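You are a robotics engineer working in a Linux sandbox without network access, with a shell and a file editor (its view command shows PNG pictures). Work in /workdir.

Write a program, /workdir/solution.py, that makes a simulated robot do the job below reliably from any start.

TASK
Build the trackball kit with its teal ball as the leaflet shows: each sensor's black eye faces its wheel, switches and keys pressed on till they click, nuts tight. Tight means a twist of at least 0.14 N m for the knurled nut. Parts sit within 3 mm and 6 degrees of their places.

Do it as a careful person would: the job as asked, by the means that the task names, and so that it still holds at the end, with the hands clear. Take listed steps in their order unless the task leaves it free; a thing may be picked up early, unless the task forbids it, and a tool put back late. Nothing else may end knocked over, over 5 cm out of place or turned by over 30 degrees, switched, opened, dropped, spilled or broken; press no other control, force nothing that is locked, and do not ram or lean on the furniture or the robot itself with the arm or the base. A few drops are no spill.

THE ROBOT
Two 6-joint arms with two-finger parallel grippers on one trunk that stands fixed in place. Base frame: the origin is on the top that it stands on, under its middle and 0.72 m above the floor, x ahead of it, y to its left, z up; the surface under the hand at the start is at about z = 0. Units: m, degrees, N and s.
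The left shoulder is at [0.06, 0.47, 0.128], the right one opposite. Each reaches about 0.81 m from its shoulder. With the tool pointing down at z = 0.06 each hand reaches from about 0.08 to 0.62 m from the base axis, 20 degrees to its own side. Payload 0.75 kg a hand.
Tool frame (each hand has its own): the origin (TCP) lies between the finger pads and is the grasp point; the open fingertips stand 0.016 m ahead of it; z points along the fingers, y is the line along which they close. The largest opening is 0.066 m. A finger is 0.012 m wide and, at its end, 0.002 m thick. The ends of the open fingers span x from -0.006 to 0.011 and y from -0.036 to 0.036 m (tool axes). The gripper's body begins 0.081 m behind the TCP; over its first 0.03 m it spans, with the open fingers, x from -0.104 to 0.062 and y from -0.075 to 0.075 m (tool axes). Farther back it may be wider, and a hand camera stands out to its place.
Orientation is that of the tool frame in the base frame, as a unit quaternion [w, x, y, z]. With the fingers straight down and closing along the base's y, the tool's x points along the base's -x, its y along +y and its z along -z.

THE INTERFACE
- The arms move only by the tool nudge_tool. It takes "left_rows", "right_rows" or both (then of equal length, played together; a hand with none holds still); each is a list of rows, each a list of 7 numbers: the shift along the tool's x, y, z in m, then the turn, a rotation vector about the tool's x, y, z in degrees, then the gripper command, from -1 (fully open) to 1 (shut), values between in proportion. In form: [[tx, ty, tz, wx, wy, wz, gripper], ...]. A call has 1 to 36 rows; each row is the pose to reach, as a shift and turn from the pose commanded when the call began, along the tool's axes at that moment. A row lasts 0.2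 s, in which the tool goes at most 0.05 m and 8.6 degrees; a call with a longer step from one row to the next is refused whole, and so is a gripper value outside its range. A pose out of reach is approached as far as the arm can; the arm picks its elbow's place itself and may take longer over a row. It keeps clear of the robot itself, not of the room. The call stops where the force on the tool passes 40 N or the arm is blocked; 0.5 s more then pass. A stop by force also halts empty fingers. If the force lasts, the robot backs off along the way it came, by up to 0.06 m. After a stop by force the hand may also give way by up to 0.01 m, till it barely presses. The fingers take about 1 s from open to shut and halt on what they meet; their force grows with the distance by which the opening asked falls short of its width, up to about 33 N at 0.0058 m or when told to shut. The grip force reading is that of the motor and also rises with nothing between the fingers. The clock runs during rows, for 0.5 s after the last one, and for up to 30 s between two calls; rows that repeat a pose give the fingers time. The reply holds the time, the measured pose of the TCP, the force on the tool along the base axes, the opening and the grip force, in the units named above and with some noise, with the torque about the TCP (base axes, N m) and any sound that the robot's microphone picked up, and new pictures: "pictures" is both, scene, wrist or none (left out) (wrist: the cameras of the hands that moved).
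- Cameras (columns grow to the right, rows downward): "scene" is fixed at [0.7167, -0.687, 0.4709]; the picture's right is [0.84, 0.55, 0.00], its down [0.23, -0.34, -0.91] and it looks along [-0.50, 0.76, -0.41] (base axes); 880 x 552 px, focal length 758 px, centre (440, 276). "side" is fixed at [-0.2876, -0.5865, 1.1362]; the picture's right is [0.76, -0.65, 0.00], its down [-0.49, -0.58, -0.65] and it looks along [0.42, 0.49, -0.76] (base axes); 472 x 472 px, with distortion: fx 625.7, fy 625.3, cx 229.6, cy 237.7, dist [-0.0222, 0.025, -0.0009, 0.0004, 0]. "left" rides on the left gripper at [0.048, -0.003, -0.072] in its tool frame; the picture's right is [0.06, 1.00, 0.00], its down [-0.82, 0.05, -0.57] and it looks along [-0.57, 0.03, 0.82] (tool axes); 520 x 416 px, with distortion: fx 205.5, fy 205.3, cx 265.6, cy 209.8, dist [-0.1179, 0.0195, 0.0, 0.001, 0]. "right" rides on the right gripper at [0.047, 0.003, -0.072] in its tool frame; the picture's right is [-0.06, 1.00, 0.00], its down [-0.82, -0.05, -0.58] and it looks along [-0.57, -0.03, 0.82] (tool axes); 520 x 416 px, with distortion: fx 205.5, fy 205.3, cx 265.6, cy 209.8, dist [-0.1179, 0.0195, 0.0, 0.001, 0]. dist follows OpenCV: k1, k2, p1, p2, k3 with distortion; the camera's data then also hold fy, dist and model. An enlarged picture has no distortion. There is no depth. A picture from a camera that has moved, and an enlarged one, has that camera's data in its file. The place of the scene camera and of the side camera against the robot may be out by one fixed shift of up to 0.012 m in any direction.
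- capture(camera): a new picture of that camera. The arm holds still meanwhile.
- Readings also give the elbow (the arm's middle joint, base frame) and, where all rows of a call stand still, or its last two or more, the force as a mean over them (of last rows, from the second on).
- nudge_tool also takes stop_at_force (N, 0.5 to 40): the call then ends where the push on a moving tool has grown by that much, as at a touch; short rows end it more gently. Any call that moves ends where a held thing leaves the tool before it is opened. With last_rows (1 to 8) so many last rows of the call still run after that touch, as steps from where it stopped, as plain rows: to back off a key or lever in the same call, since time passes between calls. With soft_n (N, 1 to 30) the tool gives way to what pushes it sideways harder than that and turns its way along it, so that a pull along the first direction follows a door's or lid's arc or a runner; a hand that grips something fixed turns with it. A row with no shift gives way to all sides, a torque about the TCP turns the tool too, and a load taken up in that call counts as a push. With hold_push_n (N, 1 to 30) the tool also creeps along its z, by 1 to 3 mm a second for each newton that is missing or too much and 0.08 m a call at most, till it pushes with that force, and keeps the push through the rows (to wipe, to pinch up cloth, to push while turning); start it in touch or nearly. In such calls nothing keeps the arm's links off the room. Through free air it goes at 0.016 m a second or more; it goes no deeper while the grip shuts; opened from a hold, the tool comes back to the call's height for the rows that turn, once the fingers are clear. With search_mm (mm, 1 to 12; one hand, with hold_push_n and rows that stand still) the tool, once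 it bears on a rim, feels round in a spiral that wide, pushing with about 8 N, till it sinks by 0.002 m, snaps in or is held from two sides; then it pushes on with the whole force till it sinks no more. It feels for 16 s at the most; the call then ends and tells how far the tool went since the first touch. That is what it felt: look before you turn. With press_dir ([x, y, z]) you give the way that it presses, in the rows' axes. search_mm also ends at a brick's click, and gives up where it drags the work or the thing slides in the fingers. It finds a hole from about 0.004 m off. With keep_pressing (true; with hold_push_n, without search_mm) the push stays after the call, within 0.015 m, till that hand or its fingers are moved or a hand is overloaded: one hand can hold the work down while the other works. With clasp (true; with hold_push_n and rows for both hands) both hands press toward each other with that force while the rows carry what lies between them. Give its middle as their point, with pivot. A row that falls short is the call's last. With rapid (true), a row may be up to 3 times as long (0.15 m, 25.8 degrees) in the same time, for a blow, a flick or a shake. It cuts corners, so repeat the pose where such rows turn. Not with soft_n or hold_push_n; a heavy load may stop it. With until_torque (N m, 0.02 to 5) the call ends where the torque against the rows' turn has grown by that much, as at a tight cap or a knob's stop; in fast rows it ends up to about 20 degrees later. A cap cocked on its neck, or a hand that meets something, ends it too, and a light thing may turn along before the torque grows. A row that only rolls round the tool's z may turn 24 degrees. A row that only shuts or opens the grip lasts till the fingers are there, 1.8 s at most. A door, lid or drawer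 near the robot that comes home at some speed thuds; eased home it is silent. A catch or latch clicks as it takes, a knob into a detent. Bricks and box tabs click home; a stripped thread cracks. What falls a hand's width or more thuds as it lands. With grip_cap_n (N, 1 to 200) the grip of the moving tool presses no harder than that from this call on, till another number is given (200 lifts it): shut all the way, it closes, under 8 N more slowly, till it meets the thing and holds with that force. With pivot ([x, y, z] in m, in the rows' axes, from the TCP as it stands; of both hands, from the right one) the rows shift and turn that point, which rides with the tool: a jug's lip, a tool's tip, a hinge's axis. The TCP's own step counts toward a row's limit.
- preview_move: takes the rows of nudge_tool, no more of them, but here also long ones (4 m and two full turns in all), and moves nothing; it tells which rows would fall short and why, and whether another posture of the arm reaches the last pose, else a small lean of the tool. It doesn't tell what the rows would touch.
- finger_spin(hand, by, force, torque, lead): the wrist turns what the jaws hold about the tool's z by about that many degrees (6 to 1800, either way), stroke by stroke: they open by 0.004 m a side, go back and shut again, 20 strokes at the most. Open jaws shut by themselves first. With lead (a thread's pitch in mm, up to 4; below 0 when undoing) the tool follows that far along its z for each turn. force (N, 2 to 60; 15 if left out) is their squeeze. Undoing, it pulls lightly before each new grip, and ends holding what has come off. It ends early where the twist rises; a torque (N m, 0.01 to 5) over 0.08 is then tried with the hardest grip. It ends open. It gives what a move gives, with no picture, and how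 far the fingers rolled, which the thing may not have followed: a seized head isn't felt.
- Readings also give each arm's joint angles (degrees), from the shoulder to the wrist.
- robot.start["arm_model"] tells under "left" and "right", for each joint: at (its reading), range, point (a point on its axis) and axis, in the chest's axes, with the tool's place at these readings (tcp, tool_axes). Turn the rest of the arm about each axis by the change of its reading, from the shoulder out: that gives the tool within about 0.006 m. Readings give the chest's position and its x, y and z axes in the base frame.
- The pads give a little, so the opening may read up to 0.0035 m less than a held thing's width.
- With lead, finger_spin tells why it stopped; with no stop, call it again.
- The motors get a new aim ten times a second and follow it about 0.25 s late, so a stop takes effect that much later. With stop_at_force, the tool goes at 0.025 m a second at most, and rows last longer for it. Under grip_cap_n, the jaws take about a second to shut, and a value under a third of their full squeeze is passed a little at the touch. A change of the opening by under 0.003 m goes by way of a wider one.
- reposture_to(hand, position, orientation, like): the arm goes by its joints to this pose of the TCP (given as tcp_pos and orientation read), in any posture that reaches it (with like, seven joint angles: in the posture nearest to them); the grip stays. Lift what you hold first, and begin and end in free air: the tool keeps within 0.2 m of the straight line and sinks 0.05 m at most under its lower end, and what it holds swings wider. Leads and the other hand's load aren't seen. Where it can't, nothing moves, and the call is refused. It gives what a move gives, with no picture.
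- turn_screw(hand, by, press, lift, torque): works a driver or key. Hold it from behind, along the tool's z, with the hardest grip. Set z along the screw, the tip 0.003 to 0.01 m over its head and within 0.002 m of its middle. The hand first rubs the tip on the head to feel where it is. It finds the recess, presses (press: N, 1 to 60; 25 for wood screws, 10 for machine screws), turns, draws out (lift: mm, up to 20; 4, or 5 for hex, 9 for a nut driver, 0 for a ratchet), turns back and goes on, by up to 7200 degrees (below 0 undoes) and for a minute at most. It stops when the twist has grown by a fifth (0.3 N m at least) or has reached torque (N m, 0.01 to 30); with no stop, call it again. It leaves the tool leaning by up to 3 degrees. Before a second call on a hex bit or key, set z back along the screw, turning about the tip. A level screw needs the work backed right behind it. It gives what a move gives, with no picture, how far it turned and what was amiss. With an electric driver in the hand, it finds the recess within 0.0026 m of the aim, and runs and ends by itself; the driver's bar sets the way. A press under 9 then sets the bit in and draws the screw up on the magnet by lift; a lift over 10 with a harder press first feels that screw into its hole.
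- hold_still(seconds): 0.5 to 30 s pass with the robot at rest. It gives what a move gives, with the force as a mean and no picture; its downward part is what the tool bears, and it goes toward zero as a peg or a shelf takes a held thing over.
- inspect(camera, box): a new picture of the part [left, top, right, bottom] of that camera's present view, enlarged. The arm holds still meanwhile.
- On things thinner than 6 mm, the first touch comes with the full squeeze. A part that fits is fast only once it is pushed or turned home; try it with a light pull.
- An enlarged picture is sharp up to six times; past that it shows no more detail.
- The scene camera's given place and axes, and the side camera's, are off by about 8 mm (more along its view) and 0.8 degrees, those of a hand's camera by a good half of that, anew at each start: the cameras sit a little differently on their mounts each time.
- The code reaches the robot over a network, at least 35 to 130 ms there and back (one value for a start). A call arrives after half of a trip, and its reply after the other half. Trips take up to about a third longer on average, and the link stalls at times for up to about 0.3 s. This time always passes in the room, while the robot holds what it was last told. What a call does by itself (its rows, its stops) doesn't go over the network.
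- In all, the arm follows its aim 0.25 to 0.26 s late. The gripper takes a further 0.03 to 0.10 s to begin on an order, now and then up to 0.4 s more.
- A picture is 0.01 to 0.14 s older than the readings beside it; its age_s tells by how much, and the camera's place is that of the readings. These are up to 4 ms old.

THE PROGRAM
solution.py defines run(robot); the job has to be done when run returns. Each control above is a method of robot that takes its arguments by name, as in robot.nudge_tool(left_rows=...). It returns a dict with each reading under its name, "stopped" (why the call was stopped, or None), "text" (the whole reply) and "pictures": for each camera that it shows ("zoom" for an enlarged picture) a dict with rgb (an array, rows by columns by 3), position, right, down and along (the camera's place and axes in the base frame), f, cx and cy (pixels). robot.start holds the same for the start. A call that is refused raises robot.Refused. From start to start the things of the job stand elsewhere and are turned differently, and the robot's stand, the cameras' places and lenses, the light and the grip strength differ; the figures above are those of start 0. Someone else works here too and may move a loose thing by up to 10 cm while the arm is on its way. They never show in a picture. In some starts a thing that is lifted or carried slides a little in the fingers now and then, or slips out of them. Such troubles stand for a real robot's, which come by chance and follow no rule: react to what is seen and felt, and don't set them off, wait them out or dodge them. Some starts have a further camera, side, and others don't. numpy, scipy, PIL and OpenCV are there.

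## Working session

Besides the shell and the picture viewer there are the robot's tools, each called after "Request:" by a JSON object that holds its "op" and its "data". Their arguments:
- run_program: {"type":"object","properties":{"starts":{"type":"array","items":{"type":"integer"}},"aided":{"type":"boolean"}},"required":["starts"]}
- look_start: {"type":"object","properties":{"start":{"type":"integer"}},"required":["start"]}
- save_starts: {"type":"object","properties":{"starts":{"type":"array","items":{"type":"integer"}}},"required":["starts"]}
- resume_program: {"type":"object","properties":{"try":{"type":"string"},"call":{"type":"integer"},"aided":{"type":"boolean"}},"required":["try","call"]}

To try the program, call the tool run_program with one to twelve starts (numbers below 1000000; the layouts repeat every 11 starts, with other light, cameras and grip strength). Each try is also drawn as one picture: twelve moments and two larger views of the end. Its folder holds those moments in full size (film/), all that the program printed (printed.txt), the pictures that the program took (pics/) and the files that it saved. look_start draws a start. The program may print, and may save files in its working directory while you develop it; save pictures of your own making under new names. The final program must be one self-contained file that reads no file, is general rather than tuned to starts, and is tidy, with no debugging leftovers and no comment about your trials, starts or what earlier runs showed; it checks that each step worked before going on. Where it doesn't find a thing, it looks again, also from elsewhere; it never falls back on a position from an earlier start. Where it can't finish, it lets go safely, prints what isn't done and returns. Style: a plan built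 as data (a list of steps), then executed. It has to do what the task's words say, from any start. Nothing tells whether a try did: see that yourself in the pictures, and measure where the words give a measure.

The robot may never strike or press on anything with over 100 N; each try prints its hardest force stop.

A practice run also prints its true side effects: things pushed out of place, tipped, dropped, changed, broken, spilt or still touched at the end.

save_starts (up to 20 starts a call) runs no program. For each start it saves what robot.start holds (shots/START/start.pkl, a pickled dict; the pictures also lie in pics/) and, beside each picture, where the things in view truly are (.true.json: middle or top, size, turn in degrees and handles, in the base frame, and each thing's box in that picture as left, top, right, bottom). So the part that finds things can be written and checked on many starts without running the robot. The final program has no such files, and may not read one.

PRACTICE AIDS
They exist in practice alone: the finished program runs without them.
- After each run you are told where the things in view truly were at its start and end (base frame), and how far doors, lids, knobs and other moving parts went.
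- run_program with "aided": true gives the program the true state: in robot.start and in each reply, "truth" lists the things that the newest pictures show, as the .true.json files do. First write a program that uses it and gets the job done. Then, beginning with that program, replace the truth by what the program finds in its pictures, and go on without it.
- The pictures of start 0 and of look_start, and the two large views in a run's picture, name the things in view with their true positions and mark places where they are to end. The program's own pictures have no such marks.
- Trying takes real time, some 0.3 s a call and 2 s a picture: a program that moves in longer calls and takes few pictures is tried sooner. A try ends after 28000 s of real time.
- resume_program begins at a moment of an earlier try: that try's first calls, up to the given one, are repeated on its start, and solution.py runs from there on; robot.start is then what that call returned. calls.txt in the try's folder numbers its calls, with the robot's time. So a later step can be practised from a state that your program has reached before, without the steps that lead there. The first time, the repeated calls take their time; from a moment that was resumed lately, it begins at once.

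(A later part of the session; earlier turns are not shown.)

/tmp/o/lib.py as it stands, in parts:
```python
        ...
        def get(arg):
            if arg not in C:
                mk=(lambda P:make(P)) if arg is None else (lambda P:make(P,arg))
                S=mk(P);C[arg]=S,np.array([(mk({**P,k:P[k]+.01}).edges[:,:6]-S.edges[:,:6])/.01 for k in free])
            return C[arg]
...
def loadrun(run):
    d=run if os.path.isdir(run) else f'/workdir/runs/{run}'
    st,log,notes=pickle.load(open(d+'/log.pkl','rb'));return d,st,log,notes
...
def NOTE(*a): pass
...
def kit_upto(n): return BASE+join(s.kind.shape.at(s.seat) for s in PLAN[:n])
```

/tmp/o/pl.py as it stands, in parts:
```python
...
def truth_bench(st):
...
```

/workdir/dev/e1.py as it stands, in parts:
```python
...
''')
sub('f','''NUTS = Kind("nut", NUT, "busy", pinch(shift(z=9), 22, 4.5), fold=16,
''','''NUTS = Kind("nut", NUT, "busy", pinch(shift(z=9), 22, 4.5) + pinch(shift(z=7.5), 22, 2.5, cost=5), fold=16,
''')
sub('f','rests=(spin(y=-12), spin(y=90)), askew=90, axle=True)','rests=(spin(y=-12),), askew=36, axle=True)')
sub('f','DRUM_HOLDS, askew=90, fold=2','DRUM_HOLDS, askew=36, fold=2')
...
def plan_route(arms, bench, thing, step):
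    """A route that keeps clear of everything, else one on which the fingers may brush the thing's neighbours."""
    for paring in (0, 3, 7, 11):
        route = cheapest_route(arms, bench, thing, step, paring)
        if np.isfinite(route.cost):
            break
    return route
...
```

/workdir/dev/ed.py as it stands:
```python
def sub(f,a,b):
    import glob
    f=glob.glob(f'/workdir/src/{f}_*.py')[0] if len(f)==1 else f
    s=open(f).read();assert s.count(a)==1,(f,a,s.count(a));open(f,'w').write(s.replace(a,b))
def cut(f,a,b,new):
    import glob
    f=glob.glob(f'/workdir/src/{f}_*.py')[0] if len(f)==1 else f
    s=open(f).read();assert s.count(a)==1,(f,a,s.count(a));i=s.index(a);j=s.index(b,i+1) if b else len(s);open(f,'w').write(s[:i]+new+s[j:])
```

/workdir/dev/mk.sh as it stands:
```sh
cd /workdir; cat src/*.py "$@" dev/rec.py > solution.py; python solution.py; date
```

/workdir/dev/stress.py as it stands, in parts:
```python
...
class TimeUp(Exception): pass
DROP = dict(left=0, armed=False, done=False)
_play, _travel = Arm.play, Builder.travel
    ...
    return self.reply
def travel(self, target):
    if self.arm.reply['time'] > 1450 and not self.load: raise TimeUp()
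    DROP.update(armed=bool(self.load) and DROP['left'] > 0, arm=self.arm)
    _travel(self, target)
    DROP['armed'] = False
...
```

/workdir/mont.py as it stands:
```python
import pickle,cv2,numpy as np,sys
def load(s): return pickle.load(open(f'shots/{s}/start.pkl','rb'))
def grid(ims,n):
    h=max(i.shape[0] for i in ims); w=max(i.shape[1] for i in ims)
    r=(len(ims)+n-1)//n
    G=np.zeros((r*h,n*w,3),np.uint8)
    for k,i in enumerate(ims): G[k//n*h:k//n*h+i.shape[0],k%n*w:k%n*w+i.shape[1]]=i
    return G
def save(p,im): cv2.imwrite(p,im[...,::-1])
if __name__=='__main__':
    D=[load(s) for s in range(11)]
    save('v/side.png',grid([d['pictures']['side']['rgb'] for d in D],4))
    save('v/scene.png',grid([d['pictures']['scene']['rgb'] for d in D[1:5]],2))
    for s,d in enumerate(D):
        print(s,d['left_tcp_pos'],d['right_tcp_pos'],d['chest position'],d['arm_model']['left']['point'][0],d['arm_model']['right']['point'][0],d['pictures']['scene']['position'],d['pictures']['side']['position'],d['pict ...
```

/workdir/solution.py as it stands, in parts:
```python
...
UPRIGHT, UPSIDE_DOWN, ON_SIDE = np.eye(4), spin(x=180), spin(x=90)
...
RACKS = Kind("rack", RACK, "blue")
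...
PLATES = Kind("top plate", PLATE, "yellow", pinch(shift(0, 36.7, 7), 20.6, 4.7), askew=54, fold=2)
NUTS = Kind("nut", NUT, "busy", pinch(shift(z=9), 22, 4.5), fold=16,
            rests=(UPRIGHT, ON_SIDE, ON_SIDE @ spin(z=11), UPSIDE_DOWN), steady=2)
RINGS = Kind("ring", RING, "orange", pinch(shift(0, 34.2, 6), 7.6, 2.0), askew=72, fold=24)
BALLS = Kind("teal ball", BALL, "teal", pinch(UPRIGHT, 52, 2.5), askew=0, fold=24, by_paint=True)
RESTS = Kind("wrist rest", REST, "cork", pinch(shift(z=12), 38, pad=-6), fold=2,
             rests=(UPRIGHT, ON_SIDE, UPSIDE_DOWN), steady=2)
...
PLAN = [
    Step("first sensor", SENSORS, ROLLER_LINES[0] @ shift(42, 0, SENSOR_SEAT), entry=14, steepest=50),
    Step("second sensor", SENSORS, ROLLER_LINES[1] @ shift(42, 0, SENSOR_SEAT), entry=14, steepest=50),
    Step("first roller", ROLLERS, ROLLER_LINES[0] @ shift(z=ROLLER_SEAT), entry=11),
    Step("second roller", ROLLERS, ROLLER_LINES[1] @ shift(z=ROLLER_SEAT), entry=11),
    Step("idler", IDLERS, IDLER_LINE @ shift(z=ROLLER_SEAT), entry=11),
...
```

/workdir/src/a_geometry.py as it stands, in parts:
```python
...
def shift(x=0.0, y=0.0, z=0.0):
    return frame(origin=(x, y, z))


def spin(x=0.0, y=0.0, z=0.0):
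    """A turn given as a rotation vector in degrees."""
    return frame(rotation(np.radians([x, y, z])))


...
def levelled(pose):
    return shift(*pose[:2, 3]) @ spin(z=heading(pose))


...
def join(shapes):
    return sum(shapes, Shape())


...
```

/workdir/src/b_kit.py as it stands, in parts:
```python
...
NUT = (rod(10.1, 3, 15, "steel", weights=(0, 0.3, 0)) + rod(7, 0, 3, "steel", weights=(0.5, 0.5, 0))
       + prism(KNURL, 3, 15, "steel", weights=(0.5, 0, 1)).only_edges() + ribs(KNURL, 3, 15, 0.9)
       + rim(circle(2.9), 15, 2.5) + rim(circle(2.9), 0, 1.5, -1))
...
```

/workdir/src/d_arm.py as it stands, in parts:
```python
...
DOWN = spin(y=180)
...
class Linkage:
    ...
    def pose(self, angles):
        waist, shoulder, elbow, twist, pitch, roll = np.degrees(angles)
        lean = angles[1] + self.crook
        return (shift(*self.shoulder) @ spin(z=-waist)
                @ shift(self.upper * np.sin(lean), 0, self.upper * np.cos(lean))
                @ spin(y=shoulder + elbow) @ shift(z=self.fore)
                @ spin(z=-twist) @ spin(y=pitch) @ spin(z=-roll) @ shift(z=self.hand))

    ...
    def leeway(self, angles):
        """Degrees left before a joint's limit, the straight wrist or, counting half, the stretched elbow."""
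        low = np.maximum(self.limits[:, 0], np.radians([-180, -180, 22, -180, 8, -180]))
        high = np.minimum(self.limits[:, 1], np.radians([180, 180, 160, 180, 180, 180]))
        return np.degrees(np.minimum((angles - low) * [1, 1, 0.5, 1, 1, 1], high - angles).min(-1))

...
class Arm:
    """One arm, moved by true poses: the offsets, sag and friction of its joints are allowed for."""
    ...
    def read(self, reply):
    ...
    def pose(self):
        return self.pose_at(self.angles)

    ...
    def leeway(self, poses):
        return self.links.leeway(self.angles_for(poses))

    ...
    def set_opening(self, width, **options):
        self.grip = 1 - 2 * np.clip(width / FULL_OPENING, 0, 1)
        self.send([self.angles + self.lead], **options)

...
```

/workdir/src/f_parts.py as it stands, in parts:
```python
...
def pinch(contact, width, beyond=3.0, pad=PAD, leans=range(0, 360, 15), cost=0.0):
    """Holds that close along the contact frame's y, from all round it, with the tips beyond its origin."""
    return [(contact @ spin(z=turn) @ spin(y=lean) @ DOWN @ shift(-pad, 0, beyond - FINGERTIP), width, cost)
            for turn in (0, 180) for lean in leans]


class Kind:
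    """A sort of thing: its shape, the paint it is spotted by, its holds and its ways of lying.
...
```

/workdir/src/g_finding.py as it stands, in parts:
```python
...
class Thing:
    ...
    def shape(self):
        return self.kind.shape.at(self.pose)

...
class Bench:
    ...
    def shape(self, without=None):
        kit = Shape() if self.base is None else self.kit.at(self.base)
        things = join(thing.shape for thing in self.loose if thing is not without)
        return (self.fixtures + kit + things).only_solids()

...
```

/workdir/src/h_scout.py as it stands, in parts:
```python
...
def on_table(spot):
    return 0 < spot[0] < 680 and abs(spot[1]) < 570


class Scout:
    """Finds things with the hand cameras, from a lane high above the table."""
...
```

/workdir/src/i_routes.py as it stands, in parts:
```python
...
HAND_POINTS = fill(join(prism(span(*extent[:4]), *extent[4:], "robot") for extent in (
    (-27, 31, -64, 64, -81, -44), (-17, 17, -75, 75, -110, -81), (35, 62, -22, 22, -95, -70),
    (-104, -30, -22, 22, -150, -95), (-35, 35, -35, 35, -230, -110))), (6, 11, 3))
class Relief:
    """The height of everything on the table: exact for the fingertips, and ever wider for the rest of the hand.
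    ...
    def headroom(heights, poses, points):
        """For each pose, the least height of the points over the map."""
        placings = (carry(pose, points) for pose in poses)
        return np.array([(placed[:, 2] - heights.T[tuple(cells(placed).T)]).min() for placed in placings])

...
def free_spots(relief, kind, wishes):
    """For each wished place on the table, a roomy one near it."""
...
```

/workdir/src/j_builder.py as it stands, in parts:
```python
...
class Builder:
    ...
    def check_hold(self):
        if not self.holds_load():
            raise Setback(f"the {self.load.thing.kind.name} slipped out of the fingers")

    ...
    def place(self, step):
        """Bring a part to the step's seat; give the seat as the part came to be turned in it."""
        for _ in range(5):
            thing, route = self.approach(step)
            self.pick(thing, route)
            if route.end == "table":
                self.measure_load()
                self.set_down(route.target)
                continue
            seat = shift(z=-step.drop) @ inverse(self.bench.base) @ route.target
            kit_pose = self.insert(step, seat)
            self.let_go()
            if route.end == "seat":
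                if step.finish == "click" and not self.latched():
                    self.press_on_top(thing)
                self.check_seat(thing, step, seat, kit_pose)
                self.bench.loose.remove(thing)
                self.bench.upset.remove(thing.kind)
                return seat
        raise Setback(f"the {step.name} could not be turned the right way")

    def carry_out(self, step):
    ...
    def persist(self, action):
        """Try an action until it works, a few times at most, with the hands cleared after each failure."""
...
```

View /workdir/dev/v/a.png

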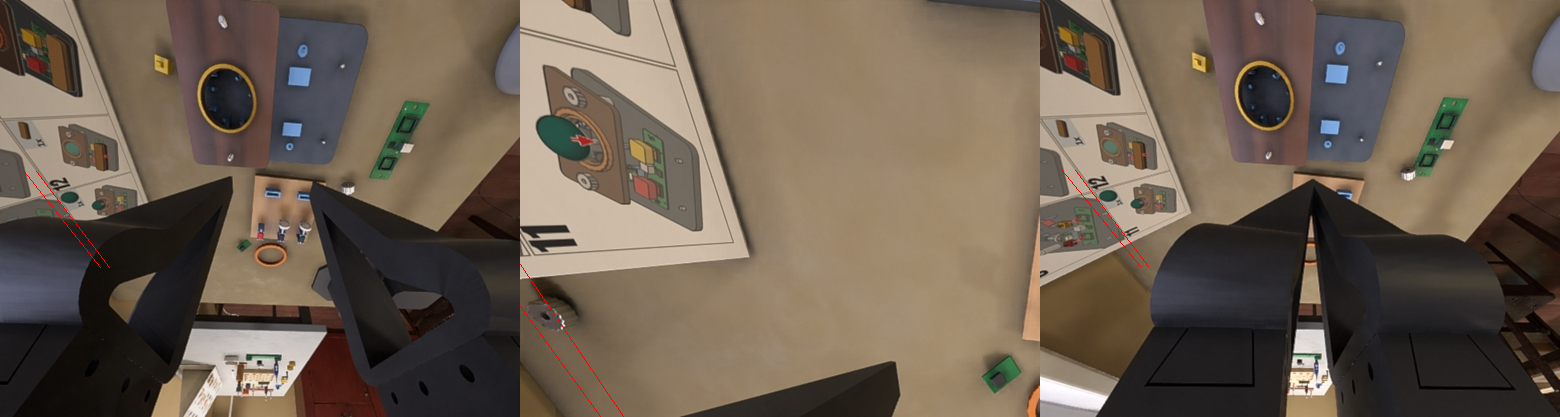

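```bash
cd /workdir/dev; python3 - <<'E'
from ed import *
sub('h','0 < spot[0] < 680','0 < spot[0] < 700')
sub('j','''        for _ in range(5):
            thing, route = self.approach''','''        for _ in range(7):
            thing, route = self.approach''')
E
cat > t5.py <<'E'
from pl import *
import multiprocessing as mp
def job(s):
    arms,b=truth_bench(loadrun(f'011_start{s}')[1]);o=f'{s}'
    n=286+(s-286)%11;b.clutter=np.float32(cv2.imread(f'../runs/034_start{n}/clutter.png',0))/2
    b.kit=kit_upto(11);b.loose=[t for t in b.loose if t.kind in(NUTS,RINGS,BALLS,RESTS,RACKS)];th=[t for t in b.loose if t.kind is NUTS][0];p=th.pose.copy()
    for rest in (2,3):
        th.pose=levelled(p)@NUTS.rests[rest];o+=' |'
        for leg in range(7):
            t0=time.time();r=plan_route(arms,b,th,PLAN[11]);ln=lambda T:round(np.degrees(np.arccos(np.clip(-(T@r.grip)[2,2],-1,1))))
            o+=f' {r.arm.side[0]}{r.cost:.0f} t{ln(th.pose)}/{ln(r.target)} >{r.target[0,3]:.0f},{r.target[1,3]:.0f} {time.time()-t0:.0f}s;';th.pose=r.target
            if r.end=='seat': break
    return o
print('\n'.join(mp.Pool(2).map(job,range(100,111),1)))
E
python3 t5.py
```

```text
100 | l48 t11/0 >150,97 5s; l35 t45/45 >150,97 3s; l3 t0/0 >352,57 1s; | r79 t45/45 >250,-146 11s; r36 t45/45 >150,97 3s; l3 t0/0 >352,57 0s;
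101 | l47 t11/0 >174,117 5s; l36 t45/45 >174,117 3s; l3 t0/0 >344,45 0s; | l78 t45/45 >174,117 10s; l35 t45/45 >174,117 3s; l3 t0/0 >344,45 0s;
102 | l47 t46/45 >355,205 5s; l2 t0/0 >330,55 0s; | l79 t45/45 >355,205 10s; l36 t45/45 >355,205 5s; l2 t0/0 >330,55 0s;
103 | l47 t11/0 >401,225 6s; l35 t45/45 >401,225 3s; l2 t0/0 >358,137 0s; | l80 t45/45 >155,-14 10s; r37 t45/45 >142,60 3s; l2 t0/0 >358,137 0s;
104 | l48 t11/0 >250,104 6s; l36 t45/45 >250,104 3s; l3 t0/0 >342,42 0s; | l79 t45/45 >415,200 10s; l36 t45/45 >250,104 3s; l3 t0/0 >342,42 0s;
105 | l48 t11/0 >185,109 5s; l35 t45/45 >185,109 5s; l2 t0/0 >247,10 0s; | l78 t45/45 >421,219 9s; l35 t45/45 >185,109 5s; l2 t0/0 >247,10 0s;
106 | r46 t46/45 >165,80 6s; l3 t0/0 >375,66 1s; | r80 t45/45 >316,-231 11s; r36 t45/45 >162,0 3s; l3 t0/0 >375,66 0s;
107 | l46 t46/45 >377,210 6s; l3 t0/0 >348,39 0s; | l79 t45/45 >377,210 11s; l36 t45/45 >377,210 3s; l3 t0/0 >348,39 0s;
108 | linf t90/0 >409,28 22s; | l88 t45/45 >190,0 11s; r42 t45/45 >209,69 5s; l6 t0/0 >409,28 0s;
109 | l48 t46/45 >363,200 5s; l3 t0/0 >358,37 1s; | l79 t45/45 >363,200 11s; l36 t45/45 >363,200 6s; l3 t0/0 >358,37 0s;
110 | l48 t11/0 >372,185 5s; l35 t45/45 >372,185 3s; l2 t0/0 >330,95 0s; | r82 t45/45 >330,-200 10s; r36 t45/45 >119,0 3s; l3 t0/0 >330,95 0s;
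```

```bash
cd /workdir/dev; python3 - <<'E'
from ed import *
sub('f','''NUTS = Kind("nut", NUT, "busy", pinch(shift(z=9), 22, 4.5) + pinch(shift(z=7.5), 22, 2.5, cost=5), fold=16,
            rests=(UPRIGHT, ON_SIDE, ON_SIDE @ spin(z=11), UPSIDE_DOWN), steady=2)''','''NUTS = Kind("nut", NUT, "busy",
            pinch(shift(z=9), 22, 4.5) + pinch(shift(z=7.5), 22, 2.5, cost=5)
            + pinch(shift(z=7.5) @ ON_SIDE, 15, leans=[0], cost=5),
            rests=(UPRIGHT, ON_SIDE, ON_SIDE @ spin(z=11), UPSIDE_DOWN), steady=2, fold=16)''')
cut('stress.py','def travel(self, target):',None,'''def clock(arms):
    if max(a.reply['time'] for a in arms) > 1750: raise TimeUp()
def travel(self, target):
    arm = self.arm
    if not self.load: clock(self.arms)
    if self.load and DROP.get('tumble'):
        DROP['tumble'] = False
        [spot] = free_spots(Relief(self.bench.shape(), self.bench.clutter), PLATES, [arm.pose[:2, 3]])
        rel = Relief(self.bench.shape(), self.bench.clutter)
        T = [shift(*spot, 75) @ spin(z=a) @ spin(y=b) @ DOWN for a in range(0, 360, 30) for b in (55, -55)]
        T = [t for t in T if arm.leeway(t) > 10 and rel.headroom(np.maximum(rel.padded, rel.clutter), [t], HAND_POINTS)[0] > 10]
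        if T:
            _travel(self, max(T, key=arm.leeway)); NOTE('info', 'DROP', 'tumble', 0, 0)
            arm.set_opening(40); arm.set_opening(0); self.check_hold()
    DROP.update(armed=bool(self.load) and DROP['left'] > 0, arm=self.arm)
    _travel(self, target)
    DROP['armed'] = False
_search = Scout.search
def search(self, *a):
    clock(self.arms); return _search(self, *a)
Arm.play, Builder.travel, Scout.search = play, travel, search
def build(self):
    global RND
    RND = random.Random(int(self.robot.start['pictures']['left']['rgb'].sum()))
    PLAN[:] = [PLAN[k] for k in (5, 6, 7, 8, 9, 10, 11, 12, 13, 15, 0, 1, 2, 3, 4, 14)]
    self.remaining = list(PLAN)
    try:
        if self.persist(self.survey):
            while len(self.remaining) > 7:
                step = self.remaining[0]
                DROP.update(left=step.name == 'second nut', tumble=step.name == 'first nut', name=step.name)
                NOTE('info', 'STEP', step.name)
                if not self.persist(lambda: self.carry_out(step)):
                    NOTE('info', 'FAILED', step.name); break
                self.remaining.pop(0)
    except TimeUp:
        print('time up')
    return self.remaining[:1]
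Builder.build = build
''')
E
sed -i 's/range(100,111),1/[108,102],1/' t5.py; python3 t5.py; (timeout 300 python3 smoke.py 7 0.04 | cut -c1-200) & (timeout 300 python3 smoke.py 8 0.04 | cut -c1-200); wait; python3 pl.py 100 101 102 103 104 105 106 107 108 109 110 > /tmp/pl_new.txt; diff <(sed 's/[0-9.]*stable//g; s/|/\n/g' /tmp/pl_old.txt) <(sed 's/[0-9.]*stable//g; s/|/\n/g' /tmp/pl_new.txt); cat rp.py
```

```text
108 | l64 t34/0 >190,0 7s; l39 t45/45 >388,245 7s; l6 t0/0 >409,28 0s; | l88 t45/45 >190,0 10s; r42 t45/45 >209,69 6s; l6 t0/0 >409,28 0s;
102 | l47 t46/45 >355,205 7s; l2 t0/0 >330,55 1s; | l79 t45/45 >355,205 11s; l36 t45/45 >355,205 6s; l2 t0/0 >330,55 0s;
8 711 left 0 ['the second sensor has turned too far', 'the base is not where it was seen', 'the red switch has not clicked home', 'the yellow switch is not where it wa', 'the base is not where it was 
7 771 left 0 ['the fingers caught a fork beside the', 'the slotted roller is not where it w', 'the base is not where it was seen', 'the fingers caught a fork beside the', 'the yellow switch is not whe
61c61
<  nut l6 
---
>  nut l5 
108c108
<  nut l5 
---
>  nut l6 
155c155
<  plate l5 
---
>  plate l4 
# runs the present code against a recorded try for as long as the calls keep in step
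from lib import *
View.call=0
class End(BaseException): pass
class Tape:
    class Refused(Exception): pass
    def __init__(s,run):
        d,s.start,s.log,_=loadrun(run);s.F=runpics(d,s.log);s.i=0
        for h in('left','right'): s.start['pictures'][h]['rgb']=np.zeros((416,520,3),np.uint8)
    def __getattr__(s,name):
        def call(**kw):
            same=lambda l:l[0]==name and set(l[1])==set(kw) and l[1].get('camera')==kw.get('camera')
            if s.i>=len(s.log): raise End
            if not same(s.log[s.i]):
                if name=='nudge_tool' and s.log[s.i][0]=='inspect':
                    s.extra=s.__dict__.get('extra',0)+1
                    if s.extra>60: raise End
                    return next(l[2] for l in s.log[s.i::-1] if l[0]==name)
                j=next((j for j in range(s.i,min(s.i+6,len(s.log))) if same(s.log[j])),None)
                if j is None: raise End
                s.i=j
            r=s.log[s.i][2];s.i+=1
            return {**r,'pictures':{'zoom':getpic(s.log,s.F,s.i-1)}} if name=='inspect' else r
        return call
for run in sys.argv[1:]:
    t=Tape(run);B=Builder(t)
    try: B.build()
    except End: pass
    print(run,'calls',t.i,'of',len(t.log),'steps left',len(B.remaining),'loose',len(B.bench.loose))
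```

```bash
cd /workdir/dev; (python3 rp.py 034_start286 034_start289 034_start290 2>&1 | tail -8) & (python3 rp.py 034_start293 034_start291 034_start295 2>&1 | tail -8); wait; sh mk.sh dev/stress.py
```

```text
034_start286 calls 163 of 1128 steps left 16 loose 4
setback: the nut is not where it was seen
034_start289 calls 688 of 1097 steps left 5 loose 5
setback: the red key is not where it was seen
034_start290 calls 687 of 1207 steps left 5 loose 6
setback: the fingers did not close on the yellow switch
034_start293 calls 522 of 1125 steps left 9 loose 10
034_start291 calls 645 of 1165 steps left 6 loose 7
034_start295 calls 947 of 1267 steps left 4 loose 5
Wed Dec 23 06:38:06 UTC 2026
```

```bash
cd /workdir/dev; cat > t6.py <<'E'
import lib,sys
import numpy as np
def N(*a):
    if a[0]=='lead': print(a[1][:2].round(),[(k,round(l,2)) for k,l,p in a[3] if l>.2],end=';')
lib.NOTE=N
exec(open('rp.py').read())
print([(n[2][:2].round().tolist()) for n in loadrun(sys.argv[1])[3] if n[1]=='lead'])
E
python3 t6.py 034_start286 | sed 's/np.float64//g'
```

```text
[262. 356.] [];[272. 278.] [];[317.  33.] [('base', (0.65))];[ 132. -331.] [];[260. 304.] [('rack', (0.54))];[ 132. -305.] [];034_start286 calls 163 of 1128 steps left 16 loose 4
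[[262.0, 356.0], [272.0, 278.0], [317.0, 33.0], [132.0, -331.0], [260.0, 304.0], [132.0, -305.0], [402.0, 290.0], [72.0, -150.0], [270.0, 302.0], [75.0, -152.0], [72.0, -150.0], [491.0, 486.0], [430.0, -63.0], [536.0, -96.0], [361.0, -102.0], [358.0, -278.0], [350.0, -375.0], [407.0, -397.0], [370.0, -468.0], [488.0, 484.0], [402.0, 291.0], [558.0, 136.0], [588.0, 22.0], [574.0, -102.0], [216.0, -156.0], [124.0, -304.0], [382.0, -282.0], [362.0, -102.0], [607.0, 210.0], [576.0, -100.0], [338.0, -270.0], [124.0, -304.0], [217.0, -158.0], [570.0, 227.0], [346.0, 189.0], [545.0, 141.0], [567.0, 44.0], [536.0, -86.0], [251.0, -215.0], [290.0, 146.0], [556.0, 22.0], [534.0, -106.0], [158.0, 334.0], [606.0, 211.0], [556.0, 207.0], [588.0, 138.0], [544.0, 118.0], [553.0, 32.0], [543.0, 14.0], [270.0, -77.0], [575.0, -102.0], [366.0, -387.0], [382.0, -394.0], [370.0, -406.0], [356.0, -435.0], [383.0, -452.0], [566.0, 153.0], [568.0, 136.0], [563.0, 208.0], [604.0, 276.0], [428.0, -62.0], [62.0, -13.0], [482.0, 350.0], [150.0, 265.0], [400.0, 346.0], [400.0, 234.0], [266.0, -70.0], [374.0, -365.0], [484.0, 350.0]]
```

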